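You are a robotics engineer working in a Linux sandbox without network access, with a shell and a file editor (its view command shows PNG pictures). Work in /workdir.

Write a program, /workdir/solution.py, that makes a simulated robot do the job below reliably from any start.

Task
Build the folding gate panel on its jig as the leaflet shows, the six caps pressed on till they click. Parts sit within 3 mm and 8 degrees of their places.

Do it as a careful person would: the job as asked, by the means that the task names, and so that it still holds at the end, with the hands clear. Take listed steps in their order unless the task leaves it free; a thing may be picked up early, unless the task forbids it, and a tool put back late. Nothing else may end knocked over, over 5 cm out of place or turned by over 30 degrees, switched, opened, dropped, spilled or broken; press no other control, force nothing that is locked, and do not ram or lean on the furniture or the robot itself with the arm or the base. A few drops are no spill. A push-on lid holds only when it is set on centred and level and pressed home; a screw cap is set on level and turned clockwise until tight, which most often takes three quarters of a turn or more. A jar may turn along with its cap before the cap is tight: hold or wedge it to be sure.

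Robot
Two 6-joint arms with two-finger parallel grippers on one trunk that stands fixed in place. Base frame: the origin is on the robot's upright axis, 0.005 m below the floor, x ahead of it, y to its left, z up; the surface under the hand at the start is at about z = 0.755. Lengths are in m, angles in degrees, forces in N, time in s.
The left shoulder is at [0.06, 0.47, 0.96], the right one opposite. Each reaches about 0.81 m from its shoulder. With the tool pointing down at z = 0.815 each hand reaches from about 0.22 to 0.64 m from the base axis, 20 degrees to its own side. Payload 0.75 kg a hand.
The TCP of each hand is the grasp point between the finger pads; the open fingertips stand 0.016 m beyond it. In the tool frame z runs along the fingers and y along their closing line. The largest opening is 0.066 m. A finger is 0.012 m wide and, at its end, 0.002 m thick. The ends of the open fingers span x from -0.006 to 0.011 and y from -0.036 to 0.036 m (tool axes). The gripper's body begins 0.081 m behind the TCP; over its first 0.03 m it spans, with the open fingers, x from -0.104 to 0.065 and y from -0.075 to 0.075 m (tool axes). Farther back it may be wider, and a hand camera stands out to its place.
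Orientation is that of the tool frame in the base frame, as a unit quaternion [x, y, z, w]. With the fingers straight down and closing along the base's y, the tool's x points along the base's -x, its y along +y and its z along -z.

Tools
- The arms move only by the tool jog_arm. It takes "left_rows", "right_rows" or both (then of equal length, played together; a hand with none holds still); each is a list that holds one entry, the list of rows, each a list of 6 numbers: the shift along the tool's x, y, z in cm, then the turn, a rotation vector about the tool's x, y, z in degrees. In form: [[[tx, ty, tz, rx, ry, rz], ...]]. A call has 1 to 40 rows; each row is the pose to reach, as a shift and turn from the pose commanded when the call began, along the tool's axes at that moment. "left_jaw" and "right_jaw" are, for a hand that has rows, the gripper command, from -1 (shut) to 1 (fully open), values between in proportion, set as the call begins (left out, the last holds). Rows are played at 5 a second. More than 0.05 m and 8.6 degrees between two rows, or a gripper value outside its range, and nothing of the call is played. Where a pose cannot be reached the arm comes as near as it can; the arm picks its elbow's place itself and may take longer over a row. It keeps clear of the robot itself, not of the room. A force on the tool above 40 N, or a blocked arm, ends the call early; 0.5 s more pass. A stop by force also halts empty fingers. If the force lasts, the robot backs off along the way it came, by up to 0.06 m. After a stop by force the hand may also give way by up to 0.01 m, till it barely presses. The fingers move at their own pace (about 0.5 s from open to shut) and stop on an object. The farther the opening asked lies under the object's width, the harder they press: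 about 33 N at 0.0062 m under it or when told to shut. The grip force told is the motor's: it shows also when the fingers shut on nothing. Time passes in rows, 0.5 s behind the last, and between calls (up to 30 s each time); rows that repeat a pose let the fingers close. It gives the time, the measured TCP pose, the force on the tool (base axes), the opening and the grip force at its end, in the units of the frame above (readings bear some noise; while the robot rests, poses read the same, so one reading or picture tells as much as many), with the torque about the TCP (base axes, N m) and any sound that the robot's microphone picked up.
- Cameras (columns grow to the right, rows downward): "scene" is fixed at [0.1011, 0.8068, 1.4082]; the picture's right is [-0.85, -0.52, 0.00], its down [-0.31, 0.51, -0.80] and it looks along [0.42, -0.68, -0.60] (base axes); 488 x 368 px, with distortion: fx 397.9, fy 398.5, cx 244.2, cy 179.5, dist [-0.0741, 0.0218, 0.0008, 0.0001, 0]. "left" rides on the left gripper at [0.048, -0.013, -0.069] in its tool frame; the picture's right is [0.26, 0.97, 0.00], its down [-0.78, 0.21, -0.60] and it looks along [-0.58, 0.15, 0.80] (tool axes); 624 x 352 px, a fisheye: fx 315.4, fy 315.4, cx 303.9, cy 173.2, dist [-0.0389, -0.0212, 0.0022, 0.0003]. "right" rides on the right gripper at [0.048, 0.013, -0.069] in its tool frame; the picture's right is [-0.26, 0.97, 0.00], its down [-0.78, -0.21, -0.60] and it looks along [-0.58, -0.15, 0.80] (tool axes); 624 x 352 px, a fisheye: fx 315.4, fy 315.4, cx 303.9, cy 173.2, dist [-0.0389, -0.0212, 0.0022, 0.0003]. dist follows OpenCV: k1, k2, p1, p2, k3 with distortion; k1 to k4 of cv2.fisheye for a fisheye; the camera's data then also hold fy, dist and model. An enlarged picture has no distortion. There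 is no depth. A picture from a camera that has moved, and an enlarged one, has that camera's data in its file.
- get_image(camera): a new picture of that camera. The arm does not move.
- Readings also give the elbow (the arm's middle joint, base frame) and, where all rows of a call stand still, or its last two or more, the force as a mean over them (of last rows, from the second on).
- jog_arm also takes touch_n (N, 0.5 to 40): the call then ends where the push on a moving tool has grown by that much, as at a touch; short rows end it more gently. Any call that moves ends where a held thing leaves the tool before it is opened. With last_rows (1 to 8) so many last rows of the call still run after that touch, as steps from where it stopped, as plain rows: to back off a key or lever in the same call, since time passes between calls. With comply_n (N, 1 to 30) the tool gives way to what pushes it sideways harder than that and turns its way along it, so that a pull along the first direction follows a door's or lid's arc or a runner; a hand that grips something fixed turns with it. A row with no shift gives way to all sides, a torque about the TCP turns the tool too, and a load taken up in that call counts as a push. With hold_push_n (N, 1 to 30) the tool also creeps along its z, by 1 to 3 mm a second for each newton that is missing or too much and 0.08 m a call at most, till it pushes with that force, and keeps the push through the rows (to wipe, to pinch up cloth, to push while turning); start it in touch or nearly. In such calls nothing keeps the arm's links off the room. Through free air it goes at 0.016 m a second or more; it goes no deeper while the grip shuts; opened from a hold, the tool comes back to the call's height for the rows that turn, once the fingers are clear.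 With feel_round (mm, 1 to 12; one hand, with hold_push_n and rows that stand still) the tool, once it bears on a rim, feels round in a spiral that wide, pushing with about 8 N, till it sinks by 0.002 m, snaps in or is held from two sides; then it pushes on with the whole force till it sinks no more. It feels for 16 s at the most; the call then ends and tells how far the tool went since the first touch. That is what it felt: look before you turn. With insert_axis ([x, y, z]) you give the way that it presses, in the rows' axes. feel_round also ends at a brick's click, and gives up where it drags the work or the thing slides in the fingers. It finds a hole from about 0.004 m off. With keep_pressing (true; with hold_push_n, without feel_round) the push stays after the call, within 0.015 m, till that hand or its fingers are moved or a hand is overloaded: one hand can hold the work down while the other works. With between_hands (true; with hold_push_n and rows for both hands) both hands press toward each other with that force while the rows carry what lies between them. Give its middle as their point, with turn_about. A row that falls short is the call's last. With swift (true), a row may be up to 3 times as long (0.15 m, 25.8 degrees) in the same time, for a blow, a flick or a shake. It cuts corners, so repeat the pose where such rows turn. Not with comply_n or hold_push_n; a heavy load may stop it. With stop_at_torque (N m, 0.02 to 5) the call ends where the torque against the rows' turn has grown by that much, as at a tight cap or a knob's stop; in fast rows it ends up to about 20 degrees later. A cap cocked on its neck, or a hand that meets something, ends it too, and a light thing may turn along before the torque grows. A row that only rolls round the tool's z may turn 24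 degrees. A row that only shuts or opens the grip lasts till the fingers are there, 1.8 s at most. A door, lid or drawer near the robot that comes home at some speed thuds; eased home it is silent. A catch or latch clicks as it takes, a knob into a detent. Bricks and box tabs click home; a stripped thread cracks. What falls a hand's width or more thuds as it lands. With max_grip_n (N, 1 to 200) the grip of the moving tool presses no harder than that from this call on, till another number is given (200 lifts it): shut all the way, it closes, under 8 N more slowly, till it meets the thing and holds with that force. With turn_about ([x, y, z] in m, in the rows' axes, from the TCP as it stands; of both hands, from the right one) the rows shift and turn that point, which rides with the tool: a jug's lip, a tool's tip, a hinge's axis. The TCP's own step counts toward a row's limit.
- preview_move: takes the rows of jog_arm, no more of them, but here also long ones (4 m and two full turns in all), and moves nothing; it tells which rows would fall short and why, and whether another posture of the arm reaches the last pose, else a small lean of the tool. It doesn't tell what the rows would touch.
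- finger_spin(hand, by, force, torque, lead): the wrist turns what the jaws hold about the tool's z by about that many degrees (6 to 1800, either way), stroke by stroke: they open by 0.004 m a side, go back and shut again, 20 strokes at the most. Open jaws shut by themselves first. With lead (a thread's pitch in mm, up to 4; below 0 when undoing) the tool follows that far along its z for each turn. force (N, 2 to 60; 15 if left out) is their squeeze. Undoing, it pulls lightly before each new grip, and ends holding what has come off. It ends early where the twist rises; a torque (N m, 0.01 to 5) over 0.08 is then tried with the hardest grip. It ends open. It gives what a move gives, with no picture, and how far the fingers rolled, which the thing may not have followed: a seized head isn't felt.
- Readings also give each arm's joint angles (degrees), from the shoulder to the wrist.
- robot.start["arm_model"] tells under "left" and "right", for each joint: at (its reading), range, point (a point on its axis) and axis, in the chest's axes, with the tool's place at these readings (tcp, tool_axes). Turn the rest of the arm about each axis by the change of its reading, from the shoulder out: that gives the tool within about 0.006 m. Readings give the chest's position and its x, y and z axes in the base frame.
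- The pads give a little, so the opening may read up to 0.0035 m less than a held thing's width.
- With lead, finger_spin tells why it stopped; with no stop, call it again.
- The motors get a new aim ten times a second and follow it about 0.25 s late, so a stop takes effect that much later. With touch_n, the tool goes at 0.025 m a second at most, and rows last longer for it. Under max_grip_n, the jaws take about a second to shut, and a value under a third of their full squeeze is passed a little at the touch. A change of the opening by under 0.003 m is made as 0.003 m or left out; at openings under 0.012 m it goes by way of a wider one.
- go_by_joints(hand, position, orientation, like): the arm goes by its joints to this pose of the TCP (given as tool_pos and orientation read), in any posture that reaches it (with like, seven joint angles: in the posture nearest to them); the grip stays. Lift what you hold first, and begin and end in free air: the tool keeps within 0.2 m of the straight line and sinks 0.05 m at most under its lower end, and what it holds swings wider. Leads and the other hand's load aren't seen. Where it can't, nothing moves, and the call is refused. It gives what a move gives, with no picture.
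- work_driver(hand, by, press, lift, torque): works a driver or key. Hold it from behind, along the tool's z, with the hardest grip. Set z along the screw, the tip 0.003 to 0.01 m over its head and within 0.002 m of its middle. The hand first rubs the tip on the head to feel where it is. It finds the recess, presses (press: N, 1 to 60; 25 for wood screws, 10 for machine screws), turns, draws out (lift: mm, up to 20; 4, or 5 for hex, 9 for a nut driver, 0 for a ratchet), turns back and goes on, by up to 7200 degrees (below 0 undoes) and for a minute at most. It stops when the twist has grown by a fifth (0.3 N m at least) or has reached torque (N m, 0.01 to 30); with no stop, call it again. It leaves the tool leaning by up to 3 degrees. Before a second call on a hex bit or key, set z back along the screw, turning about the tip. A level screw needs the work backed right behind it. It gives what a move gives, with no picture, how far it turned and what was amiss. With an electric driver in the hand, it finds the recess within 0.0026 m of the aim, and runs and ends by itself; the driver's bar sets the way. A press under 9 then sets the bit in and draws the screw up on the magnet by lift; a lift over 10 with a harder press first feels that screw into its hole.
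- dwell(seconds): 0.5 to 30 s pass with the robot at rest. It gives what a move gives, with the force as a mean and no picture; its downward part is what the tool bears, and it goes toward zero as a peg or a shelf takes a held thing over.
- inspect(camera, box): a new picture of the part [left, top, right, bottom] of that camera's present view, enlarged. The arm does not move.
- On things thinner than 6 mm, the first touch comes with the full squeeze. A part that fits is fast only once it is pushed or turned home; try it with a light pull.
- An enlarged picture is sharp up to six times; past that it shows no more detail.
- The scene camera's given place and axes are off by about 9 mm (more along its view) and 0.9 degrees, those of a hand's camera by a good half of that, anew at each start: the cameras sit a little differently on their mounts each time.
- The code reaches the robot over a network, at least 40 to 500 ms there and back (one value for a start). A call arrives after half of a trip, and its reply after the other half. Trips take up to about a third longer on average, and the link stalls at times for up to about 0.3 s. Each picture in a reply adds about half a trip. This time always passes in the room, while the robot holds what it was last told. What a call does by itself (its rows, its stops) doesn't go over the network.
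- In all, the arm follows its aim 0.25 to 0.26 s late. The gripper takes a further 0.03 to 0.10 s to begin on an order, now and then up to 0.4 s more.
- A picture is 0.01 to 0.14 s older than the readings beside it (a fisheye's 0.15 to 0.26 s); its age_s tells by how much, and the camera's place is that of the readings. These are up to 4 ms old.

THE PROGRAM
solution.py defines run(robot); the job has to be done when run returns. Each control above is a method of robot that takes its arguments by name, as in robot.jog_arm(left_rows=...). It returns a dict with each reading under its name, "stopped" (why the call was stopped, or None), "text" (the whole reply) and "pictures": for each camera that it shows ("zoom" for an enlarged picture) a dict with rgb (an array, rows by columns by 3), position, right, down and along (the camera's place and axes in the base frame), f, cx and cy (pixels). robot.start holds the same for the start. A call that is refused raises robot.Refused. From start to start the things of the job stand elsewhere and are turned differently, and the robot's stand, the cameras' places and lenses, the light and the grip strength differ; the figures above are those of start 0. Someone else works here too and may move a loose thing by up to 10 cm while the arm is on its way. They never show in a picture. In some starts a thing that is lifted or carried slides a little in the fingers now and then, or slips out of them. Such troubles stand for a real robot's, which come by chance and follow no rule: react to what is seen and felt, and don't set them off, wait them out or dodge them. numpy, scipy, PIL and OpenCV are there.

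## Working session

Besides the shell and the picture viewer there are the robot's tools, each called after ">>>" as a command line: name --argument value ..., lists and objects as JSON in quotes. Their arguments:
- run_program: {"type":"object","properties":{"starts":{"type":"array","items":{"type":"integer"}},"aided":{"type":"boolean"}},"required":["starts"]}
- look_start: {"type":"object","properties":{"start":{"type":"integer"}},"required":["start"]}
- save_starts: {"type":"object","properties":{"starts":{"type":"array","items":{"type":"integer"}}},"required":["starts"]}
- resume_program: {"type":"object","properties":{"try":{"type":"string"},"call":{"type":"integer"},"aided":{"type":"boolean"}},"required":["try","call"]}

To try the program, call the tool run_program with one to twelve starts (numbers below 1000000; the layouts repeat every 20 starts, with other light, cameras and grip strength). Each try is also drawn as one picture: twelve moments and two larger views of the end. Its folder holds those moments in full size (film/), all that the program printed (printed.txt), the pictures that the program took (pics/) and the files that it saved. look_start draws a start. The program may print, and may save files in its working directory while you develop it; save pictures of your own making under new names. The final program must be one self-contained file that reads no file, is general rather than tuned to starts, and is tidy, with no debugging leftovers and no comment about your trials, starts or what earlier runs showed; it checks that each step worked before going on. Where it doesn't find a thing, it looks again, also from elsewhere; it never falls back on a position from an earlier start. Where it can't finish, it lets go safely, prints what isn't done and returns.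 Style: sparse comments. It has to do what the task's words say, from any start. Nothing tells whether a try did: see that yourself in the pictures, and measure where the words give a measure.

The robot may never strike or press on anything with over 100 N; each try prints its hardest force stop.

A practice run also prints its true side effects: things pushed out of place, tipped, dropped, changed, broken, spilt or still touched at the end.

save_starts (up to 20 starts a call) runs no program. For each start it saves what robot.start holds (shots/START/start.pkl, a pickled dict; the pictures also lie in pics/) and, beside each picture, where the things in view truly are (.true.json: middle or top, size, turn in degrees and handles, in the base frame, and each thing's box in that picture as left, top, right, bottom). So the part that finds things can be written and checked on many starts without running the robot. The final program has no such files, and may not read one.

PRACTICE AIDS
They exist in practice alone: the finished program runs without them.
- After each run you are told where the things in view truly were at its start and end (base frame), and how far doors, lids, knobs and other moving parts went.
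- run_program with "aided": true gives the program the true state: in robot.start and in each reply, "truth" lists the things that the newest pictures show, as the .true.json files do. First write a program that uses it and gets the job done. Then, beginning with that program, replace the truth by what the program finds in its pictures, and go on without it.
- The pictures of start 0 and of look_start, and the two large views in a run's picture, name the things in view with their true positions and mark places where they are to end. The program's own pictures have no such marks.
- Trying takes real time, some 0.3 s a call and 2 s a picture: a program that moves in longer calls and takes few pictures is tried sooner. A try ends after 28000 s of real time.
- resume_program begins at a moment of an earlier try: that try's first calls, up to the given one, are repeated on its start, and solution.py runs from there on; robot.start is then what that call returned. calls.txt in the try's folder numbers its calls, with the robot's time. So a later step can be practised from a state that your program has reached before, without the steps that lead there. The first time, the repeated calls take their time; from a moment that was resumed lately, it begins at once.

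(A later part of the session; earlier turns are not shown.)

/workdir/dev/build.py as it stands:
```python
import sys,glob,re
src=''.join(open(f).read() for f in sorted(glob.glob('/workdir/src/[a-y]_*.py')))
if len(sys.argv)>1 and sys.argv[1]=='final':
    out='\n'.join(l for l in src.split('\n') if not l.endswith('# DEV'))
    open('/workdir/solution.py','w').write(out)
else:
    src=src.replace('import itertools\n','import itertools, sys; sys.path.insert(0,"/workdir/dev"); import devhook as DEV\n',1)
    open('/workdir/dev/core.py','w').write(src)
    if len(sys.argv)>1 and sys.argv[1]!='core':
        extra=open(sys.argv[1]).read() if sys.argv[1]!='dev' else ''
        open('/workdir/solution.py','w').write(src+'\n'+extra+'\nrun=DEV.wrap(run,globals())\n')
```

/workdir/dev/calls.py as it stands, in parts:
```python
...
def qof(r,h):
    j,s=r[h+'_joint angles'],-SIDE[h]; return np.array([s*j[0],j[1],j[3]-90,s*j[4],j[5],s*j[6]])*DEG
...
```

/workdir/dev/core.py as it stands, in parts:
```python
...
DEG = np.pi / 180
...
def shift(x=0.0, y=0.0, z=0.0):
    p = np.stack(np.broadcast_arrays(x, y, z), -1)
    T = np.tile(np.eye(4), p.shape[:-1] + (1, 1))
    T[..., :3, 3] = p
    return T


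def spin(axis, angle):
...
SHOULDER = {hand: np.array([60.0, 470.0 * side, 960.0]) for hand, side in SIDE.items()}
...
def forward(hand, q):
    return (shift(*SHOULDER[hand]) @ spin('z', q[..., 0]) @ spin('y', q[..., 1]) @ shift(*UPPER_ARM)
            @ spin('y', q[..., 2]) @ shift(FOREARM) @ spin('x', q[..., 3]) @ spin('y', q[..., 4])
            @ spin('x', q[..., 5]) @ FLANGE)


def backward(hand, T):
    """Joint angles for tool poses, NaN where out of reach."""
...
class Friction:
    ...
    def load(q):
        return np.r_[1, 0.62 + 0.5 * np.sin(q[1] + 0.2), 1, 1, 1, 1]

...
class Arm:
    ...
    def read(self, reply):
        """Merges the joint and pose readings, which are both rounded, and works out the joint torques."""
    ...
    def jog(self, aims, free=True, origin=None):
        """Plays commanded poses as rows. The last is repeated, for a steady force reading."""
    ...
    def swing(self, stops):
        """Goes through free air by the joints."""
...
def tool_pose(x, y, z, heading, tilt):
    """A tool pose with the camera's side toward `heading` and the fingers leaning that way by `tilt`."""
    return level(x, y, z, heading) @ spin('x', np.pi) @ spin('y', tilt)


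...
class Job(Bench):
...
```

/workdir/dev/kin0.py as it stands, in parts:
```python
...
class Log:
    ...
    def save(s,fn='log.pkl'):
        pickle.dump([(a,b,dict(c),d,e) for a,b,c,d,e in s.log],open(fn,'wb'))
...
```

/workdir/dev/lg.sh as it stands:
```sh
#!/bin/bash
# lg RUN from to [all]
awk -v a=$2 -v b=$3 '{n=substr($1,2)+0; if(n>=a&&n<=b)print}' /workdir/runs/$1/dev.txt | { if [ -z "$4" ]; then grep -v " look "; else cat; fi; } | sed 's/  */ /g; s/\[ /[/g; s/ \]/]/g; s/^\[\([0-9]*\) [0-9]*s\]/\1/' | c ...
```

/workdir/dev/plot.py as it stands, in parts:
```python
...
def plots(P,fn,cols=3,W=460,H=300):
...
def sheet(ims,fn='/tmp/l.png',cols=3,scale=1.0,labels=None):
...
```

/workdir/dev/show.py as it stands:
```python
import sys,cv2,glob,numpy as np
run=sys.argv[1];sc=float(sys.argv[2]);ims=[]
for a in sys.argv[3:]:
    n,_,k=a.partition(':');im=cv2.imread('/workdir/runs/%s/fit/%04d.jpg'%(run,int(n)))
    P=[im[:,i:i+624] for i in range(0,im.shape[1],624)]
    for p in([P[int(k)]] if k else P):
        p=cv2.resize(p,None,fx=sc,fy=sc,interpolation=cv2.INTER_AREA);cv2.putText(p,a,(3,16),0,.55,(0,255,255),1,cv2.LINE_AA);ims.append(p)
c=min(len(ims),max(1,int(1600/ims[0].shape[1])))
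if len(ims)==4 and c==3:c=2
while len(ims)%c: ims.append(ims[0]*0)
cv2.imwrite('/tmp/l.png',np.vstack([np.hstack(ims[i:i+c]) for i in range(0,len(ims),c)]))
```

```bash
cd /workdir; W=120 dev/lg.sh 024_start24 0 284 | grep -v "DOWN\|retry\|guides\|SETTLED\|fingers\|jig \[" | grep -v "load 0.9\|load 1.0" | cut -c1-100 | head -75
```

```text
21 jig 0.52 0.39 -> 0.52 0.40 [1.38 -4.94 0.08]
27 PLAN post right tilt 27 off -10 cost 6.44 
30 part 0.82 0.73/266 w 50 [0.22 0.38 0. 0. 0. -0.04]
33 part 0.96 0.86/304 w 28 [0.03 -0.13 0. 0. 0. -0.07]
36 TAKE miss [-0.72 0.06 0.15] push 1.53
55 SEEN [-0.23 0.08 -4.92 -0.28 0.13 -4.3]
61 PUT 0.95 0.89/250 col 1.00 [-0.09 0.16 -0.92 0.08 0.16 -1.16]
61 DONE post ((-1, 0),)
61 PLAN post right tilt 35 off 85pin cost 9.37 rest [93.75 33.33 14.5 1.96]
65 part 0.91 0.77/170 w 50 [-0.18 0.31 0. 0. 0. -0.08]
68 part 0.97 0.89/182 w 28 [0.19 0.05 0. 0. 0. 0.02]
74 TAKE miss [0.73 0.11 1.56] push 0.31
95 part 0.92 0.88/186 w 50 [-0.75 -0.26 -1.59 0.21 0. -0.6]
95 PLAN post right tilt 27 off 2 cost 0.11 
98 jig 0.55 0.09 -> 0.87 0.71 [-1.55 -2.05 0.01]
98 part 0.96 0.69/277 w 50 [-0.14 2.77 -0.01 0. -0. -0.12]
101 part 0.96 0.89/332 w 28 [0.36 -1.63 0.01 -0. 0. 0.06]
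105 TAKE miss [0.22 0.13 0.27] push -0.19
122 SEEN [0.05 0.16 -4.6 0.01 0.2 -6.05]
128 PUT 0.92 0.83/244 col 1.00 [0.28 0.84 -0.02 0.45 0.84 -1.28]
128 DONE post ((0, 0),)
128 PLAN post right tilt 45 off 85pin cost 10.66 rest [125. 0. 14.5 2.75]
133 part 0.93 0.69/127 w 50 [-0.14 -0.14 0. 0. 0. -0.23]
136 part 0.85 0.64/151 w 28 [0.34 -0.04 0. 0. 0. 0.05]
143 TAKE miss [4.13 -7.06 6.28] push -2.2
151 load 0.05 0.05/150 w 5 [-0. 0. 0. -0. 0. -0.]
154 load 0.05 0.05/148 w 5 [-0. 0. 0. -0. 0. -0.]
160 part 0.17 0.11/147 w 50 [0. 0. 0. 0. 0. 0.]
160 TROUBLE the post is not where it should be
164 PLAN post right tilt 27 off -10 cost 2.21 
167 part 0.81 0.60/261 w 50 [-0.4 3.95 1.57 -4.77 -0. -0.43]
170 part 0.73 0.57/297 w 28 [0.13 2.43 0.2 -0. 0. -0.02]
172 TAKE miss [0.26 0.05 0.22] push -0.73
176 load 0.70 0.35/306 w 13 [0.01 -2.41 0.26 0.39 1.17 -0.6]
180 load 0.61 0.34/311 w 13 [0.04 -1.67 -0.19 0.95 0.5 -0.26]
183 load 0.76 0.34/293 w 13 [-1.36 -0.6 -5.08 -0.07 1.32 0.68]
195 load 0.71 0.33/278 w 13 [-0.06 0.05 -0.68 1.65 0.04 -0.23]
195 SEEN [-1.27 1.55 -7.64 0.69 -0.57 -0.42]
196 SLIDE [-1.63 -1.63] [0.37 1.62 -4.83 1.16 0.66 2.67] push 0.8
198 load 0.65 0.20/193 w 13 [0.09 0.47 0.05 0.37 0.04 0.15]
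198 SEEN [1.07 2.01 -11.36 1.31 1.51 -2.41]
204 PUT 0.80 0.08/236 col 1.00 [-0.2 0.6 -7.17 -0.51 0.6 -8.3]
204 DONE post ((1, 0),)
204 PLAN spacer right tilt 27 off 2 cost 0.47 
208 part 0.94 0.86/66 w 50 [2.95 0.55 0. 0. 0. 0.]
211 part 0.98 0.96/99 w 28 [-0.41 -0.53 0. 0. 0. 0.]
214 TAKE miss [0.67 0.67 0.25] push 0.24
222 load 0.89 0.84/79 w 15 [-0.02 0.34 0.43 -0.03 0.05 -0.03]
233 load 0.77 0.74/70 w 15 [-0.08 -0.14 0.12 0.15 -0. 0.]
233 SEEN [-0.03 0.09 -4.62]
240 PUT 0.64 0.41/64 col 0.91 [0.18 -0.29 0.]
240 DONE spacer ((-1, 1),)
240 PLAN spacer right tilt 27 off 2 cost 0.47 
243 part 1.00 0.98/78 w 50 [1.69 0.07 0. 0. 0. 0.]
246 part 0.96 0.88/92 w 28 [0.05 -0.08 0. 0. 0. 0.]
250 TAKE miss [0.1 0.53 -0.16] push 0.22
266 load 0.61 0.56/69 w 15 [0.08 -0.12 0.2 -0. 0. 0.]
266 SEEN [-1.35 0.09 -4.83]
272 PUT 0.23 0.23/66 col 0.54 [0. 0. 0.]
275 PUT 0.20 0.22/46 col 0.37 [0. 0. 0.]
279 PUT 0.07 0.05/44 col 0.37 [0. 0. 0.]
279 TROUBLE the spacer does not lie as it should
283 TROUBLE no arm can bring a spacer to its place
283 TROUBLE no arm can bring a spacer to its place
283 TROUBLE no arm can bring a spacer to its place
283 TROUBLE no arm can bring a spacer to its place
283 TROUBLE no arm can bring a spacer to its place
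283 TROUBLE no arm can bring a spacer to its place
283 TROUBLE no arm can bring a spacer to its place
283 TROUBLE no arm can bring a spacer to its place
283 TROUBLE no arm can bring a spacer to its place
283 TROUBLE no arm can bring a spacer to its place
283 TROUBLE no arm can bring a spacer to its place
283 TROUBLE no arm can bring a spacer to its place
283 TROUBLE no arm can bring a spacer to its place
```

```bash
cd /workdir && W=120 dev/lg.sh 024_start24 143 160; cat dev/calls.py; python dev/calls.py 024_start24 134-146; python dev/show.py 024_start24 0.6 136:1 148:1 151:1 167:1
```

```text
143 TAKE miss [4.13 -7.06 6.28] push -2.2
147 load 0.96 0.91/141 w 5 [0.6 0.68 -1.89 0.67 0.05 -0.12]
151 retry 0.05 0.05
151 load 0.05 0.05/150 w 5 [-0. 0. 0. -0. 0. -0.]
151 guides
154 retry 0.05 0.05
154 load 0.05 0.05/148 w 5 [-0. 0. 0. -0. 0. -0.]
154 SETTLED [0.23 -0.54 1.41 0.42 -0.97 1.57] play 0.14
155 DOWN -0.5 [0.16 0.34 0.47 0.16 0.34 -0.07] push -1.21
160 retry 0.17 0.11
160 part 0.17 0.11/147 w 50 [0. 0. 0. 0. 0. 0.]
160 TROUBLE the post is not where it should be
import sys; sys.path.insert(0,'/workdir/dev')
from replay import *
def qof(r,h):
    j,s=r[h+'_joint angles'],-SIDE[h]; return np.array([s*j[0],j[1],j[3]-90,s*j[4],j[5],s*j[6]])*DEG
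if __name__=='__main__':
    np.set_printoptions(precision=1)
    L,E=DEV.load(sys.argv[1])
    for a in sys.argv[2:]:
        a,_,b=a.partition('-')
        for c in range(int(a),int(b or a)+1):
            n,k,r=L[c]
            if n=='jog_arm':
                h='left' if 'left_rows' in k else 'right'; rows=np.array(k[h+'_rows'][0])
                print(c,h[0],len(rows),'to',rows[-1,:3]*10,'q',qof(r,h)/DEG,'p',np.multiply(r[h+'_tool_pos'],1000).round(),'F',np.array(r.get(h+'_mean force',r[h+'_wrist_force'])).round(),'w',round(1000*r[h+'_gripper_width']),[x[1] for x in E if x[0]==c-1 and x[1] in('glide','nudge')],*[str(v)[:70] for kk,v in r.items() if 'reach' in kk])
134 r 10 to [-49.7   2.2  48.5] q [ -1.1  63.3 -44.3  28.9  28.4 143.1] p [ 778. -438.  808.] F [-18.   1.   5.] w 28 []
137 r 3 to [ 0.9  2.6 -3.7] q [ -1.5  63.3 -44.3  29.5  28.5 142.3] p [ 778. -442.  808.] F [10. -1. -1.] w 28 ['nudge']
138 r 5 to [-8.5 -2.   3.2] q [ -1.5  63.3 -43.6  28.8  28.5 142.7] p [ 775. -443.  803.] F [2. 0. 0.] w 28 []
139 r 3 to [ 3.8 -2.4  1.2] q [ -1.2  63.5 -45.1  27.2  29.4 144.5] p [ 778. -440.  808.] F [-19.   1.   4.] w 28 ['nudge']
140 r 3 to [-1.2 -1.8 -0.1] q [ -1.1  63.6 -44.6  27.5  29.  144.3] p [ 777. -439.  805.] F [10. -1.  1.] w 28 ['nudge']
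141 r 4 to [ 1.1  6.9 -1.4] q [ -1.5  63.5 -44.8  27.7  29.6 143.9] p [ 776. -442.  806.] F [-18.   2.   3.] w 28 ['nudge']
142 r 5 to [-0.5 -9.4  2.3] q [ -0.9  63.5 -43.6  29.6  27.4 142.7] p [ 777. -436.  803.] F [ 7. -1.  1.] w 28 ['glide']
143 r 5 to [ 5.1 11.6 -5.5] q [ -1.9  63.5 -45.4  28.6  29.1 143. ] p [ 781. -448.  812.] F [ 6. -1.  0.] w 28 ['glide']
144 r 4 to [ 0.  0. -0.] q [ -1.9  63.5 -45.4  28.4  29.1 143.1] p [ 780. -447.  812.] F [-3.  0.  2.] w 5 []
145 r 8 to [ 50.9   0.1 -40.8] q [ -1.9  59.9 -45.7  25.4  33.2 146.8] p [ 779. -447.  849.] F [ 3. -0. -9.] w 5 [][ WARN:0@0.018] global loadsave.cpp:275 findDecoder imread_('/workdir/runs/024_start24/fit/0148.jpg'): can't open/read file: check file path/integrity
Traceback (most recent call last):
  File "/workdir/dev/show.py", line 5, in <module>
    P=[im[:,i:i+624] for i in range(0,im.shape[1],624)]
                                      ^^^^^^^^
AttributeError: 'NoneType' object has no attribute 'shape'
```

```bash
cd /workdir && python dev/show.py 024_start24 0.55 147:1 151:1 154:1 167:1 && cat > dev/settles.py <<'E'
import sys,glob,re; sys.path.insert(0,'/workdir/dev')
from calls import *
rows=[];W={}
for d in sorted(g for p in sys.argv[1].split(',') for g in glob.glob('/workdir/runs/%s*'%p)):
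    L,E=DEV.load(d.split('/')[-1]); E=[e for e in E if e[1] in('settle','nudge','glide')]
    for a,b,c in zip(E,E[1:],E[2:]):
        if a[1]=='settle' and b[1]!='settle' and c[1]=='settle' and c[0]==b[0]+1:
            n,k,r=L[c[0]]; h='left' if 'left_rows' in k else 'right'; q=qof(r,h); Rz=spin('z',-q[0])[:3,:3]
            rows.append([b[1]=='nudge',norm(np.multiply(r[h+'_tool_pos'],1000)[:2]-SHOULDER[h][:2]),*Rz@a[2]['miss'].mean(0),*Rz@c[2]['miss'].mean(0)])
A=np.array(rows)
for kind in(1,0):
    for lo,hi in((0,450),(450,580),(580,660),(660,900)):
        B=A[(A[:,0]==kind)&(A[:,1]>lo)&(A[:,1]<hi)]
        if len(B): print(['glide','nudge'][kind],lo,len(B),'before rms',B[:,2:5].std(0),'after',B[:,5:].mean(0),B[:,5:].std(0),'signed',(B[:,5:]*np.sign(B[:,2:5])).mean(0))
E
python dev/settles.py 024
```

```text
nudge 0 141 before rms [1.74 1.13 2.3 ] after [ 0.19  0.12 -0.22] [1.1  0.75 1.06] signed [-0.13  0.12  0.03]
nudge 450 328 before rms [1.54 1.28 2.34] after [0.3  0.1  0.04] [0.91 1.   1.04] signed [0.13 0.21 0.3 ]
nudge 580 279 before rms [1.54 1.71 3.23] after [ 0.02 -0.1  -0.84] [0.97 1.28 1.97] signed [0.25 0.33 1.  ]
nudge 660 319 before rms [1.22 2.81 2.3 ] after [0.35 0.1  0.1 ] [0.87 2.73 1.62] signed [0.29 0.29 0.84]
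glide 0 29 before rms [1.94 0.83 2.08] after [-1.45  0.25 -1.25] [1.54 1.03 1.58] signed [-0.88  0.19  0.15]
glide 450 115 before rms [1.76 1.3  2.62] after [-0.37  0.09 -0.92] [1.58 1.38 2.23] signed [-0.45 -0.32  0.39]
glide 580 138 before rms [1.12 1.61 2.77] after [-0.8  -0.38 -2.7 ] [1.29 1.56 2.47] signed [0.06 0.22 2.05]
glide 660 116 before rms [1.06 3.02 2.09] after [-0.34  0.02 -1.11] [1.13 2.89 2.43] signed [-0.07 -0.06  1.07]
```

View /tmp/l.png

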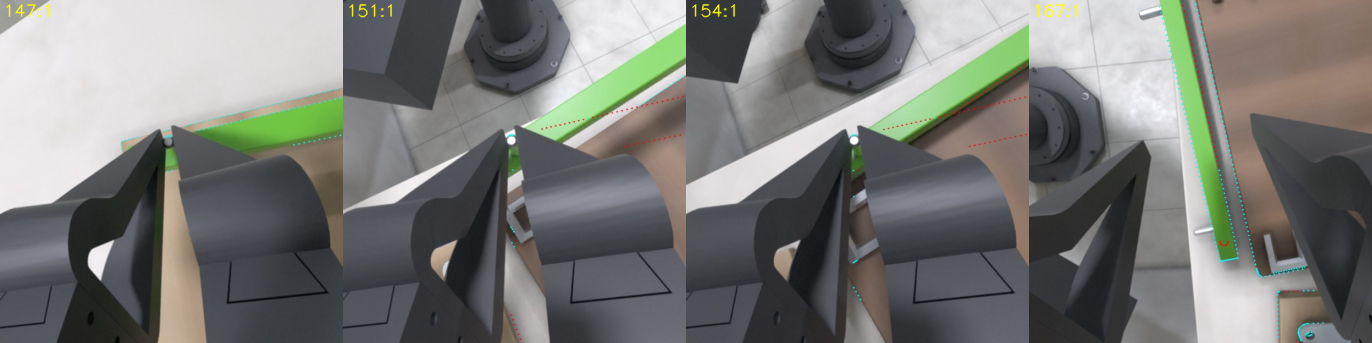

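```bash
cd /workdir && cat dev/plot.py | head -30 && cat > dev/waist.py <<'E'
import sys,glob,re; sys.path.insert(0,'/workdir/dev')
from calls import *
def state(r,h):
    a=Arm.__new__(Arm); a.hand=h; a.clicked=False; a.read(r); return a
def nudges(prefix):
    rows=[]
    for i,d in enumerate(sorted(g for p in prefix.split(',') for g in glob.glob('/workdir/runs/%s*'%p))):
        L,E=DEV.load(d.split('/')[-1])
        for c0,n,_ in E:
            if n=='nudge':
                n,k,r=L[c0+1]; h='left' if 'left_rows' in k else 'right'; p=c0
                while L[p][0]!='jog_arm': p-=1
                a,b=state(L[p][2],h),state(r,h); row=np.array(k[h+'_rows'][0][-1]); dc=backward(h,forward(h,a.q)@shift(*row[:3]*10))-a.q
                rows.append(np.r_[i,c0+1,norm(forward(h,a.q)[:2,3]-SHOULDER[h][:2]),dc/DEG,(b.q-a.q)/DEG,a.torque,b.torque,a.q/DEG])
    return np.array(rows)
if __name__=='__main__':
    A=nudges('024'); np.save('/tmp/nud.npy',A)
E
python dev/waist.py && python - <<'E'
import numpy as np; np.set_printoptions(precision=2,suppress=True,linewidth=200)
A=np.load('/tmp/nud.npy'); dc,dq,t0,t1,q=[A[:,3+6*k:9+6*k] for k in range(5)]
for lo,hi in((0,450),(450,580),(580,660),(660,700),(700,900)):
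    m=(A[:,2]>lo)&(A[:,2]<hi); s=m&(abs(dq[:,0])>.12); sg=np.sign(dq[s,0]); st=m&(abs(dq[:,0])<.03)
    print(lo,m.sum(),'slid',s.sum(),'t1*sg %.2f sd %.2f'%((t1[s,0]*sg).mean(),(t1[s,0]*sg).std()),'resid sd %.2f'%((t1-t0)[m,0]+1.3*(dc-dq)[m,0]).std(),'dc-dq %.2f sd %.2f'%(((dc-dq)[s,0]*sg).mean(),((dc-dq)[s,0]*sg).std()))
m=np.flatnonzero(A[:,2]>690)[20:44]; print(np.c_[A[m,:2],dc[m,0],dq[m,0],t0[m,0],t1[m,0],dc[m,3],dq[m,3],q[m,4]])
E
```

```text
import numpy as np, cv2
def plots(P,fn,cols=3,W=460,H=300):
    out=np.full((H*((len(P)+cols-1)//cols),W*cols,3),255,np.uint8)
    C=[(200,0,0),(0,0,220),(0,150,0),(150,0,150),(0,140,200),(90,90,90)]
    for i,(title,S) in enumerate(P):
        im=out[H*(i//cols):H*(i//cols+1),W*(i%cols):W*(i%cols+1)]
        X=np.concatenate([s[0] for s in S]);Y=np.concatenate([s[1] for s in S])
        x0,x1,y0,y1=X.min(),X.max()+1e-9,Y.min(),Y.max()+1e-9
        f=lambda x,y:(int(50+(x-x0)/(x1-x0)*(W-60)),int(H-22-(y-y0)/(y1-y0)*(H-44)))
        for t in np.linspace(0,1,5):
            x=x0+t*(x1-x0);y=y0+t*(y1-y0)
            cv2.line(im,f(x,y0),f(x,y1),(225,)*3);cv2.line(im,f(x0,y),f(x1,y),(225,)*3)
            cv2.putText(im,'%.3g'%x,(f(x,y0)[0]-22,H-6),0,.38,(0,0,0));cv2.putText(im,'%.3g'%y,(2,f(x0,y)[1]+4),0,.38,(0,0,0))
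        cv2.putText(im,title,(60,14),0,.45,(0,0,0))
        for k,s in enumerate(S):
            p=[f(x,y) for x,y in zip(s[0],s[1])]
            for a in p: cv2.circle(im,a,2,C[k%6],-1)
            if len(s)<3:
                for a,b in zip(p,p[1:]): cv2.line(im,a,b,C[k%6],1,cv2.LINE_AA)
    cv2.imwrite(fn,out)
def sheet(ims,fn='/tmp/l.png',cols=3,scale=1.0,labels=None):
    ims=[cv2.resize(i,None,fx=scale,fy=scale,interpolation=cv2.INTER_AREA if scale<1 else cv2.INTER_CUBIC) for i in ims]
    ims=[np.dstack([i]*3) if i.ndim==2 else i for i in ims]
    H=max(i.shape[0] for i in ims);W=max(i.shape[1] for i in ims)
    out=np.zeros((H*((len(ims)+cols-1)//cols),W*min(cols,len(ims)),3),np.uint8)
    for k,i in enumerate(ims):
        y,x=H*(k//cols),W*(k%cols); out[y:y+i.shape[0],x:x+i.shape[1]]=i[...,::-1]
        if labels is not None: cv2.putText(out,str(labels[k]),(x+3,y+16),0,.55,(0,255,255),1,cv2.LINE_AA)
    cv2.imwrite(fn,out)
0 149 slid 57 t1*sg -0.10 sd 0.18 resid sd 0.20 dc-dq 0.07 sd 0.16
450 346 slid 137 t1*sg -0.12 sd 0.22 resid sd 0.20 dc-dq 0.08 sd 0.15
580 304 slid 126 t1*sg -0.20 sd 0.20 resid sd 0.21 dc-dq 0.14 sd 0.23
660 56 slid 18 t1*sg -0.24 sd 0.20 resid sd 0.20 dc-dq 0.06 sd 0.13
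700 283 slid 120 t1*sg -0.38 sd 0.43 resid sd 0.32 dc-dq 0.18 sd 0.36
[[   0.   1121.     -0.61   -0.33   -0.02    0.32    0.85    0.34   34.48]
 [   0.   1122.     -0.18   -0.25    0.32    0.35   -0.14    0.06   34.4 ]
 [   0.   1131.      0.69    0.4     0.14   -0.12   -1.21   -1.72   33.11]
 [   0.   1132.     -0.32   -0.02   -0.12    0.41    0.13   -0.     34.09]
 [   0.   1133.      0.55    0.41    0.41    0.15   -0.68   -0.38   34.4 ]
 [   0.   1135.     -0.5    -0.79    0.19    0.12   -0.08   -0.9    32.63]
 [   0.   1136.      0.92    0.91    0.12   -0.01   -0.77   -0.8    34.82]
 [   0.   1137.     -0.55   -0.41   -0.01    0.31    0.34    0.09   34.32]
 [   0.   1146.      0.14   -0.      0.41    0.24   -0.7    -0.7    32.8 ]
 [   0.   1161.      0.95    0.91    0.56   -0.05   -1.39   -1.02   27.58]
 [   0.   1162.     -1.02   -0.93   -0.05    0.41    0.85    0.61   27.54]
 [   0.   1163.      0.77    0.58    0.41   -0.73   -0.74   -0.2    28.17]
 [   0.   1165.      1.1     0.32    0.01   -0.44   -2.26   -2.04   27.12]
 [   0.   1166.      0.58    1.12   -0.44    0.23   -1.4    -1.29   27.36]
 [   0.   1167.     -0.67   -0.6     0.23    0.51    0.98    0.71   28.11]
 [   1.    193.      0.41    0.18    0.05   -0.42   -0.11   -0.01   28.92]
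 [   1.    202.     -0.49   -0.49    0.05   -0.09    0.97    0.9    29.  ]
 [   1.    203.      0.29    0.13   -0.09   -0.43    0.02   -0.01   29.09]
 [   1.    274.     -0.28   -0.01    0.32    0.79    0.38    0.38   27.71]
 [   1.    275.     -0.3    -0.25    0.79    0.41   -0.13    0.     27.7 ]
 [   1.    276.     -0.13   -0.17    0.41    0.74    0.23    0.19   28.71]
 [   1.    282.     -0.35   -0.15   -0.19    0.22   -0.77   -0.9    26.31]
 [   1.    760.      0.31    0.04    0.01   -0.24   -0.11    0.17   28.79]
 [   1.    763.     -0.41   -0.     -0.15   -0.04    0.51    0.18   30.22]]
```

```bash
cd /workdir && cat > /tmp/x.py <<'E'
def run(robot):
    import pickle
    job = Job(robot); arm = job.arms[1]; rng = np.random.default_rng(1); out = []
    arm.swing([backward('right', tool_pose(60 + 560, -470, 950, 0, 45 * DEG))])
    arm.swing([backward('right', tool_pose(60 + 715, -470, 850, 0, 45 * DEG))])
    y0 = arm.q[0]
    for k in range(105):
        mode = (k // 7) % 3
        d = rng.uniform(1.5, 8) * np.sign(rng.normal(-(arm.q[0] - y0) / DEG / 2))
        by = np.array([0, d, 0]) @ forward('right', arm.q)[:3, :3]
        f = [[1.0], [.33, .67, 1], 1 - np.linspace(1, 0, 8)[1:] ** 2][mode]
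        q, t = arm.q, arm.torque
        arm.jog(forward('right', arm.command) @ shift(*np.outer(f, by).T))
        out.append(np.r_[mode, (backward('right', forward('right', q) @ shift(*by)) - q) / DEG, (arm.q - q) / DEG, t, arm.torque])
    np.save('w.npy', out)
E
python dev/build.py /tmp/x.py
```

```text
(no output)
```

>>> run_program --starts '[20,11,35]' --aided true

```text
start 20: the program ran to its end; ended at 9 s after 4 calls; force stops 0; side effects: none; picture: runs/025_start20/film.png
truly, at the start (base frame, m): gate jig middle [0.495, 0.057, 0.766], turned 5.0 degrees; gate post middle [0.518, 0.382, 0.782], turned -62.0 degrees; gate post middle [0.495, 0.425, 0.782], turned -62.0 degrees; gate post middle [0.472, 0.467, 0.782], turned -62.0 degrees; riveted slat middle [0.558, -0.192, 0.782], turned -82.0 degrees; plain slat middle [0.553, -0.152, 0.779], turned -82.0 degrees; riveted slat middle [0.569, -0.273, 0.782], turned -82.0 degrees; plain slat middle [0.564, -0.233, 0.779], turned -82.0 degrees; brass spacer middle [0.467, 0.287, 0.778], turned -62.0 degrees; brass spacer middle [0.52, 0.315, 0.778], turned -62.0 degrees; brass spacer middle [0.573, 0.344, 0.778], turned -62.0 degrees; brass spacer middle [0.626, 0.372, 0.778], turned -62.0 degrees; press cap middle [0.463, -0.354, 0.774], turned 174.0 degrees; press cap middle [0.514, -0.337, 0.774], turned 8.0 degrees; press cap middle [0.548, -0.319, 0.774], turned 51.0 degrees; press cap middle [0.587, -0.315, 0.774], turned -26.0 degrees
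truly, at the end (base frame, m): gate jig middle [0.495, 0.057, 0.766], turned 5.0 degrees; gate post middle [0.518, 0.382, 0.782], turned -62.0 degrees; gate post middle [0.495, 0.425, 0.782], turned -62.0 degrees; gate post middle [0.472, 0.467, 0.782], turned -62.0 degrees; riveted slat middle [0.558, -0.192, 0.782], turned -82.0 degrees; plain slat middle [0.553, -0.152, 0.779], turned -82.0 degrees; riveted slat middle [0.569, -0.273, 0.782], turned -82.0 degrees; plain slat middle [0.564, -0.233, 0.779], turned -82.0 degrees; brass spacer middle [0.467, 0.287, 0.778], turned -62.0 degrees; brass spacer middle [0.52, 0.315, 0.778], turned -62.0 degrees; brass spacer middle [0.573, 0.344, 0.778], turned -62.0 degrees; brass spacer middle [0.626, 0.372, 0.778], turned -62.0 degrees; press cap middle [0.463, -0.354, 0.774], turned 174.0 degrees; press cap middle [0.514, -0.337, 0.774], turned 8.0 degrees; press cap middle [0.548, -0.319, 0.774], turned 51.0 degrees; press cap middle [0.587, -0.315, 0.774], turned -26.0 degrees
Traceback (most recent call last):
  File "/workdir/dev/devhook.py", line 37, in go
    try: run(Proxy(robot))
         ~~~^^^^^^^^^^^^^^
  File "solution.py", line 1780, in run
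    arm.swing([backward('right', tool_pose(60 + 715, -470, 850, 0, 45 * DEG))])
    ~~~~~~~~~^^^^^^^^^^^^^^^^^^^^^^^^^^^^^^^^^^^^^^^^^^^^^^^^^^^^^^^^^^^^^^^^^^
  File "solution.py", line 727, in swing
    raise Trouble(f'the {self.hand} arm cannot get there')
<run_path>.Trouble: the right arm cannot get there

real 9 s cpu 0 s

start 11: the program ran to its end; ended at 8 s after 4 calls; force stops 0; side effects: none; picture: runs/025_start11/film.png
truly, at the start (base frame, m): gate jig middle [0.525, 0.083, 0.768], turned -78.0 degrees; gate post middle [0.447, 0.348, 0.784], turned -79.0 degrees; gate post middle [0.438, 0.395, 0.784], turned -79.0 degrees; gate post middle [0.429, 0.442, 0.784], turned -79.0 degrees; riveted slat middle [0.557, -0.165, 0.783], turned -78.0 degrees; plain slat middle [0.549, -0.125, 0.78], turned -78.0 degrees; riveted slat middle [0.575, -0.245, 0.783], turned -78.0 degrees; plain slat middle [0.566, -0.205, 0.78], turned -78.0 degrees; brass spacer middle [0.37, 0.272, 0.779], turned -79.0 degrees; brass spacer middle [0.429, 0.284, 0.779], turned -79.0 degrees; brass spacer middle [0.488, 0.295, 0.779], turned -79.0 degrees; brass spacer middle [0.547, 0.306, 0.779], turned -79.0 degrees; press cap middle [0.484, -0.322, 0.775], turned 12.0 degrees; press cap middle [0.525, -0.313, 0.775], turned 12.0 degrees; press cap middle [0.572, -0.324, 0.775], turned 61.0 degrees; press cap middle [0.616, -0.3, 0.775], turned -148.0 degrees
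truly, at the end (base frame, m): gate jig middle [0.525, 0.083, 0.768], turned -78.0 degrees; gate post middle [0.447, 0.348, 0.784], turned -79.0 degrees; gate post middle [0.438, 0.395, 0.784], turned -79.0 degrees; gate post middle [0.429, 0.442, 0.784], turned -79.0 degrees; riveted slat middle [0.557, -0.165, 0.783], turned -78.0 degrees; plain slat middle [0.549, -0.125, 0.78], turned -78.0 degrees; riveted slat middle [0.575, -0.245, 0.783], turned -78.0 degrees; plain slat middle [0.566, -0.205, 0.78], turned -78.0 degrees; brass spacer middle [0.37, 0.272, 0.779], turned -79.0 degrees; brass spacer middle [0.429, 0.284, 0.779], turned -79.0 degrees; brass spacer middle [0.488, 0.295, 0.779], turned -79.0 degrees; brass spacer middle [0.547, 0.306, 0.779], turned -79.0 degrees; press cap middle [0.484, -0.322, 0.775], turned 12.0 degrees; press cap middle [0.525, -0.313, 0.775], turned 12.0 degrees; press cap middle [0.572, -0.324, 0.775], turned 61.0 degrees; press cap middle [0.689, -0.278, 0.775], turned 12.0 degrees
Traceback (most recent call last):
  File "/workdir/dev/devhook.py", line 37, in go
    try: run(Proxy(robot))
         ~~~^^^^^^^^^^^^^^
  File "solution.py", line 1780, in run
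    arm.swing([backward('right', tool_pose(60 + 715, -470, 850, 0, 45 * DEG))])
    ~~~~~~~~~^^^^^^^^^^^^^^^^^^^^^^^^^^^^^^^^^^^^^^^^^^^^^^^^^^^^^^^^^^^^^^^^^^
  File "solution.py", line 727, in swing
    raise Trouble(f'the {self.hand} arm cannot get there')
<run_path>.Trouble: the right arm cannot get there

real 8 s cpu 0 s

start 35: the program ran to its end; ended at 10 s after 4 calls; force stops 0; side effects: none; picture: runs/025_start35/film.png
truly, at the start (base frame, m): gate jig middle [0.516, -0.039, 0.752], turned 14.0 degrees; gate post middle [0.573, 0.286, 0.768], turned -77.0 degrees; gate post middle [0.562, 0.333, 0.768], turned -77.0 degrees; gate post middle [0.551, 0.38, 0.768], turned -77.0 degrees; riveted slat middle [0.527, -0.273, 0.768], turned -89.0 degrees; plain slat middle [0.526, -0.232, 0.765], turned -89.0 degrees; riveted slat middle [0.528, -0.355, 0.768], turned -89.0 degrees; plain slat middle [0.527, -0.314, 0.765], turned -89.0 degrees; brass spacer middle [0.499, 0.207, 0.764], turned -77.0 degrees; brass spacer middle [0.557, 0.221, 0.764], turned -77.0 degrees; brass spacer middle [0.616, 0.235, 0.764], turned -77.0 degrees; brass spacer middle [0.674, 0.248, 0.764], turned -77.0 degrees; press cap middle [0.389, -0.282, 0.749], turned 64.0 degrees; press cap middle [0.465, -0.388, 0.76], turned 4.0 degrees; press cap middle [0.5, -0.429, 0.76], turned 123.0 degrees; press cap middle [0.55, -0.41, 0.76], turned 1.0 degrees
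truly, at the end (base frame, m): gate jig middle [0.516, -0.039, 0.752], turned 14.0 degrees; gate post middle [0.573, 0.286, 0.768], turned -77.0 degrees; gate post middle [0.562, 0.333, 0.768], turned -77.0 degrees; gate post middle [0.551, 0.38, 0.768], turned -77.0 degrees; riveted slat middle [0.527, -0.273, 0.768], turned -89.0 degrees; plain slat middle [0.526, -0.232, 0.765], turned -89.0 degrees; riveted slat middle [0.528, -0.355, 0.768], turned -89.0 degrees; plain slat middle [0.527, -0.314, 0.765], turned -89.0 degrees; brass spacer middle [0.499, 0.207, 0.764], turned -77.0 degrees; brass spacer middle [0.557, 0.221, 0.764], turned -77.0 degrees; brass spacer middle [0.616, 0.235, 0.764], turned -77.0 degrees; brass spacer middle [0.674, 0.248, 0.764], turned -77.0 degrees; press cap middle [0.389, -0.282, 0.749], turned 64.0 degrees; press cap middle [0.465, -0.388, 0.76], turned 4.0 degrees; press cap middle [0.5, -0.429, 0.76], turned 123.0 degrees; press cap middle [0.55, -0.41, 0.76], turned 1.0 degrees
Traceback (most recent call last):
  File "/workdir/dev/devhook.py", line 37, in go
    try: run(Proxy(robot))
         ~~~^^^^^^^^^^^^^^
  File "solution.py", line 1780, in run
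    arm.swing([backward('right', tool_pose(60 + 715, -470, 850, 0, 45 * DEG))])
    ~~~~~~~~~^^^^^^^^^^^^^^^^^^^^^^^^^^^^^^^^^^^^^^^^^^^^^^^^^^^^^^^^^^^^^^^^^^
  File "solution.py", line 727, in swing
    raise Trouble(f'the {self.hand} arm cannot get there')
<run_path>.Trouble: the right arm cannot get there

real 10 s cpu 0 s
```

```bash
cd /workdir && python dev/calls.py 025_start20 3-4; python - <<'E'
import sys; sys.path.insert(0,'/workdir/dev')
from core import *
L,E=DEV.load('025_start20'); print(L[4][2]['text'][:400]); print(backward('right', tool_pose(60 + 715, -470, 850, 0, 45 * DEG))/DEG)
E
```

```text
3 r 31 to [-312.6 -298.7  112.7] q [   0.4   18.3    8.8   -4.6   18.  -175.3] p [ 619. -471.  948.] F [2. 0. 5.] w 66 []
4 r 9 to [ 48.6  -4.  176.5] q [   0.5   33.    -9.6   -4.2   21.9 -175.6] p [ 689. -470.  917.] F [-15.  -0.  -1.] w 66 [] row 3 (row 3: joint 6 at its end (1 is at the shoulder); short by 0.00
time_s: 8.6
left_tool_pos: [0.2798, 0.0714, 1.056]
left_orientation: [0.002, 1.0, 0.008, -0.004]
left_wrist_force: [-1.0, 1.1, 0.2]
left_ft_torque: [-0.1, 0.04, -0.02]
left_gripper_width: 0.0661
left_grip_force: 0.0
left_joint angles: [61.1, 20.6, 0.0, 62.6, 0.0, 97.9, 60.9]
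left_elbow: [0.138, 0.3292, 1.2199]
right_tool_pos: [0.6892, -0.4701, 0.9173]
right_orientation: [0.925, -0.006, 0.38, 0.009
[   0.     57.37  -41.83   -0.     29.46 -180.  ]
```

```bash
cd /workdir && sed -i 's/, 0, 45 \* DEG/, 12 * DEG, 45 * DEG/' /tmp/x.py && python dev/build.py /tmp/x.py
```

```text
(no output)
```

>>> run_program --starts '[20,21]' --aided true

```text
start 20: the program ran to its end; ended at 201 s after 109 calls; force stops 0; side effects: none; picture: runs/026_start20/film.png
truly, at the start (base frame, m): gate jig middle [0.495, 0.057, 0.766], turned 5.0 degrees; gate post middle [0.518, 0.382, 0.782], turned -62.0 degrees; gate post middle [0.495, 0.425, 0.782], turned -62.0 degrees; gate post middle [0.472, 0.467, 0.782], turned -62.0 degrees; riveted slat middle [0.558, -0.192, 0.782], turned -82.0 degrees; plain slat middle [0.553, -0.152, 0.779], turned -82.0 degrees; riveted slat middle [0.569, -0.273, 0.782], turned -82.0 degrees; plain slat middle [0.564, -0.233, 0.779], turned -82.0 degrees; brass spacer middle [0.467, 0.287, 0.778], turned -62.0 degrees; brass spacer middle [0.52, 0.315, 0.778], turned -62.0 degrees; brass spacer middle [0.573, 0.344, 0.778], turned -62.0 degrees; brass spacer middle [0.626, 0.372, 0.778], turned -62.0 degrees; press cap middle [0.463, -0.354, 0.774], turned 174.0 degrees; press cap middle [0.514, -0.337, 0.774], turned 8.0 degrees; press cap middle [0.548, -0.319, 0.774], turned 51.0 degrees; press cap middle [0.587, -0.315, 0.774], turned -26.0 degrees
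truly, at the end (base frame, m): gate jig middle [0.495, 0.057, 0.766], turned 5.0 degrees; gate post middle [0.518, 0.382, 0.782], turned -62.0 degrees; gate post middle [0.495, 0.425, 0.782], turned -62.0 degrees; gate post middle [0.472, 0.467, 0.782], turned -62.0 degrees; riveted slat middle [0.558, -0.192, 0.782], turned -82.0 degrees; plain slat middle [0.553, -0.152, 0.779], turned -82.0 degrees; riveted slat middle [0.569, -0.273, 0.782], turned -82.0 degrees; plain slat middle [0.564, -0.233, 0.779], turned -82.0 degrees; brass spacer middle [0.467, 0.287, 0.778], turned -62.0 degrees; brass spacer middle [0.52, 0.315, 0.778], turned -62.0 degrees; brass spacer middle [0.573, 0.344, 0.778], turned -62.0 degrees; brass spacer middle [0.626, 0.372, 0.778], turned -62.0 degrees; press cap middle [0.463, -0.354, 0.774], turned 174.0 degrees; press cap middle [0.514, -0.337, 0.774], turned 8.0 degrees; press cap middle [0.548, -0.319, 0.774], turned 51.0 degrees; press cap middle [0.587, -0.315, 0.774], turned -26.0 degrees
real 151 s cpu 1 s

start 21: the program ran to its end; ended at 203 s after 109 calls; force stops 0; side effects: none; picture: runs/026_start21/film.png
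truly, at the start (base frame, m): gate jig middle [0.451, -0.649, 0.77], turned -146.0 degrees; gate post middle [0.732, -0.482, 0.786], turned -133.0 degrees; gate post middle [0.764, -0.447, 0.786], turned -133.0 degrees; gate post middle [0.797, -0.411, 0.786], turned -133.0 degrees; riveted slat middle [0.293, -0.852, 0.785], turned -137.0 degrees; plain slat middle [0.323, -0.824, 0.782], turned -137.0 degrees; riveted slat middle [0.232, -0.908, 0.785], turned -137.0 degrees; plain slat middle [0.262, -0.88, 0.782], turned -137.0 degrees; brass spacer middle [0.625, -0.465, 0.781], turned -133.0 degrees; brass spacer middle [0.669, -0.506, 0.781], turned -133.0 degrees; brass spacer middle [0.713, -0.546, 0.781], turned -133.0 degrees; brass spacer middle [0.757, -0.587, 0.781], turned -133.0 degrees; press cap middle [0.137, -0.809, 0.766], turned -103.0 degrees; press cap middle [0.109, -0.827, 0.766], turned -49.0 degrees; press cap middle [0.195, -0.918, 0.777], turned -177.0 degrees; press cap middle [0.206, -0.961, 0.777], turned -47.0 degrees
truly, at the end (base frame, m): gate jig middle [0.451, -0.649, 0.77], turned -146.0 degrees; gate post middle [0.732, -0.482, 0.786], turned -133.0 degrees; gate post middle [0.764, -0.447, 0.786], turned -133.0 degrees; gate post middle [0.797, -0.411, 0.786], turned -133.0 degrees; riveted slat middle [0.293, -0.852, 0.785], turned -137.0 degrees; plain slat middle [0.323, -0.824, 0.782], turned -137.0 degrees; riveted slat middle [0.232, -0.908, 0.785], turned -137.0 degrees; plain slat middle [0.262, -0.88, 0.782], turned -137.0 degrees; brass spacer middle [0.625, -0.465, 0.781], turned -133.0 degrees; brass spacer middle [0.669, -0.506, 0.781], turned -133.0 degrees; brass spacer middle [0.713, -0.546, 0.781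], turned -133.0 degrees; brass spacer middle [0.757, -0.587, 0.781], turned -133.0 degrees; gate post board middle [0.742, -0.471, 0.771], turned -133.0 degrees; brown mailer left front ear middle [0.688, -0.619, 0.451], turned to -0.0 degrees (shut 90.0, open 0.0); brown mailer left outer wall middle [0.756, -0.676, 0.451], turned to -0.0 degrees (shut 90.0, open 0.0)
truly, parts that move: brown mailer left front ear turns from 90 (shut) to 0 (open) degrees: -0 at the start, -0 to -0 on the way, -0 at the end; brown mailer left outer wall turns from 90 (shut) to 0 (open) degrees: -0 at the start, -0 to -0 on the way, -0 at the end
real 141 s cpu 1 s
```

```bash
cd /workdir && python - <<'E'
import sys; sys.path.insert(0,'/workdir/dev')
from plot import *
P=[]
for s in(20,21):
    A=np.load('runs/026_start%d/w.npy'%s); dc,dq,t0,t1=[A[:,1+6*k] for k in range(4)]; sg=np.sign(dc); rev=np.r_[True,sg[1:]!=sg[:-1]]; lag=np.cumsum(dc-dq)
    for m in range(3):
        k=A[:,0]==m; P.append(('s%d mode %d |dc| vs dq (red=reversal)'%(s,m),[(abs(dc[k&r]),(dq*sg)[k&r],0) for r in(~rev,rev)]))
    P.append(('lag vs torque',[(lag[sg==x],t1[sg==x],0) for x in(1,-1)]))
plots(P,'/tmp/l.png',4,380,280)
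E
```

```text
(no output)
```

View /tmp/l.png

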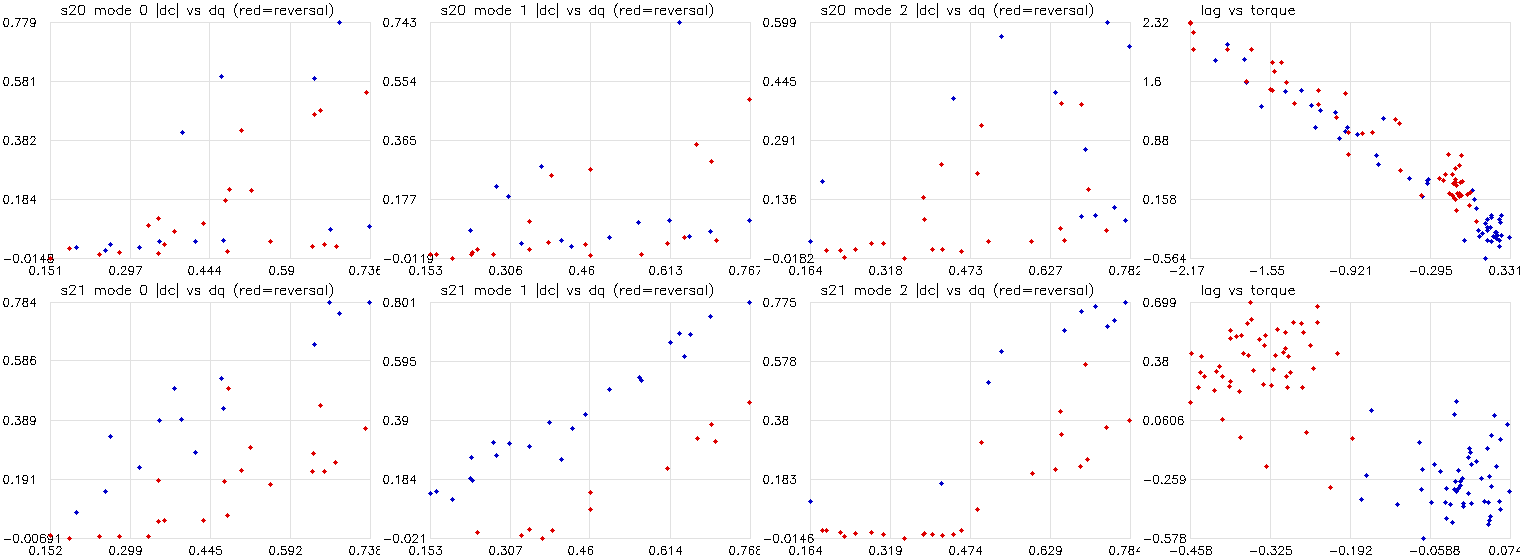

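```bash
cd /workdir && cat > /tmp/a.py <<'E'
import sys,glob; sys.path.insert(0,'/workdir/dev')
from waist import *
for d in sorted(glob.glob('/workdir/runs/024*')):
    L,E=DEV.load(d.split('/')[-1]); last={}; rows=[]
    for n,k,r in L[:900]:
        if n=='jog_arm' and r:
            h='left' if 'left_rows' in k else 'right'; q=qof(r,h); dq=(q-last.get(h,q))[0]/DEG; last[h]=q; m=len(k[h+'_rows'][0])
            if .25<abs(dq) and abs(dq)/m<.3 and m>4: rows.append([q[1]/DEG,-state(r,h).torque[0]*np.sign(dq)])
    A=np.array(rows); print(d[-2:],*['%.2f(%d)'%(np.median(A[m,1]),m.sum()) if m.any() else '-' for m in[(A[:,0]>lo)&(A[:,0]<hi) for lo,hi in((-99,20),(20,35),(35,45),(45,55),(55,90))]])
E
python /tmp/a.py; python - <<'E'
import cv2,glob
f=sorted(glob.glob('/workdir/runs/026_start20/film/*')); im=cv2.imread(f[6]); cv2.imwrite('/tmp/l.png',cv2.resize(im,None,fx=700/im.shape[1],fy=700/im.shape[1]))
E
```

```text
11 0.15(2) 0.07(17) 0.08(15) 0.14(35) 0.03(13)
20 0.30(1) 0.14(13) 0.02(9) 0.18(17) 0.03(16)
21 0.18(2) 0.17(14) 0.03(5) 0.14(3) 0.04(1)
22 0.37(1) 0.06(5) 0.16(12) 0.06(10) 0.18(6)
24 0.14(9) 0.08(1) 0.01(3) - 0.22(4)
28 0.12(6) 0.07(12) 0.08(9) 0.17(8) -
35 0.07(2) 0.04(8) 0.11(8) 0.02(11) 0.07(6)
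37 -0.04(1) 0.03(13) 0.09(16) 0.05(22) -0.25(4)
```

View /tmp/l.png

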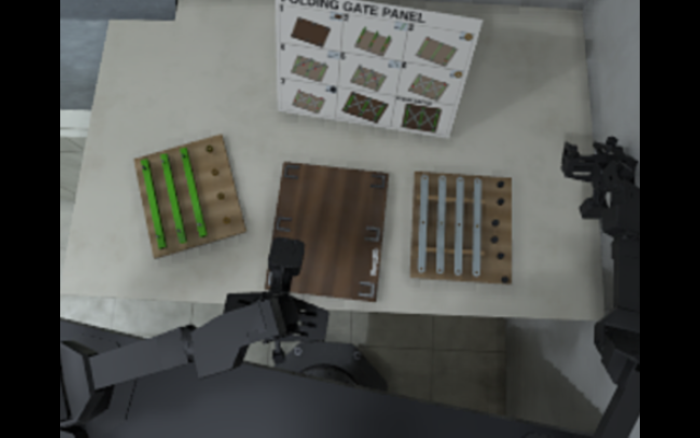

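```bash
cd /workdir && python - <<'E'
import sys; sys.path.insert(0,'/workdir/dev')
from plot import *
sheet([cv2.resize(cv2.imread(f'/workdir/shots/{s}/pics/000_scene.png'),(310,234),interpolation=cv2.INTER_AREA)[...,::-1] for s in range(40,60)],cols=5,labels=range(40,60))
E
```

```text
(no output)
```

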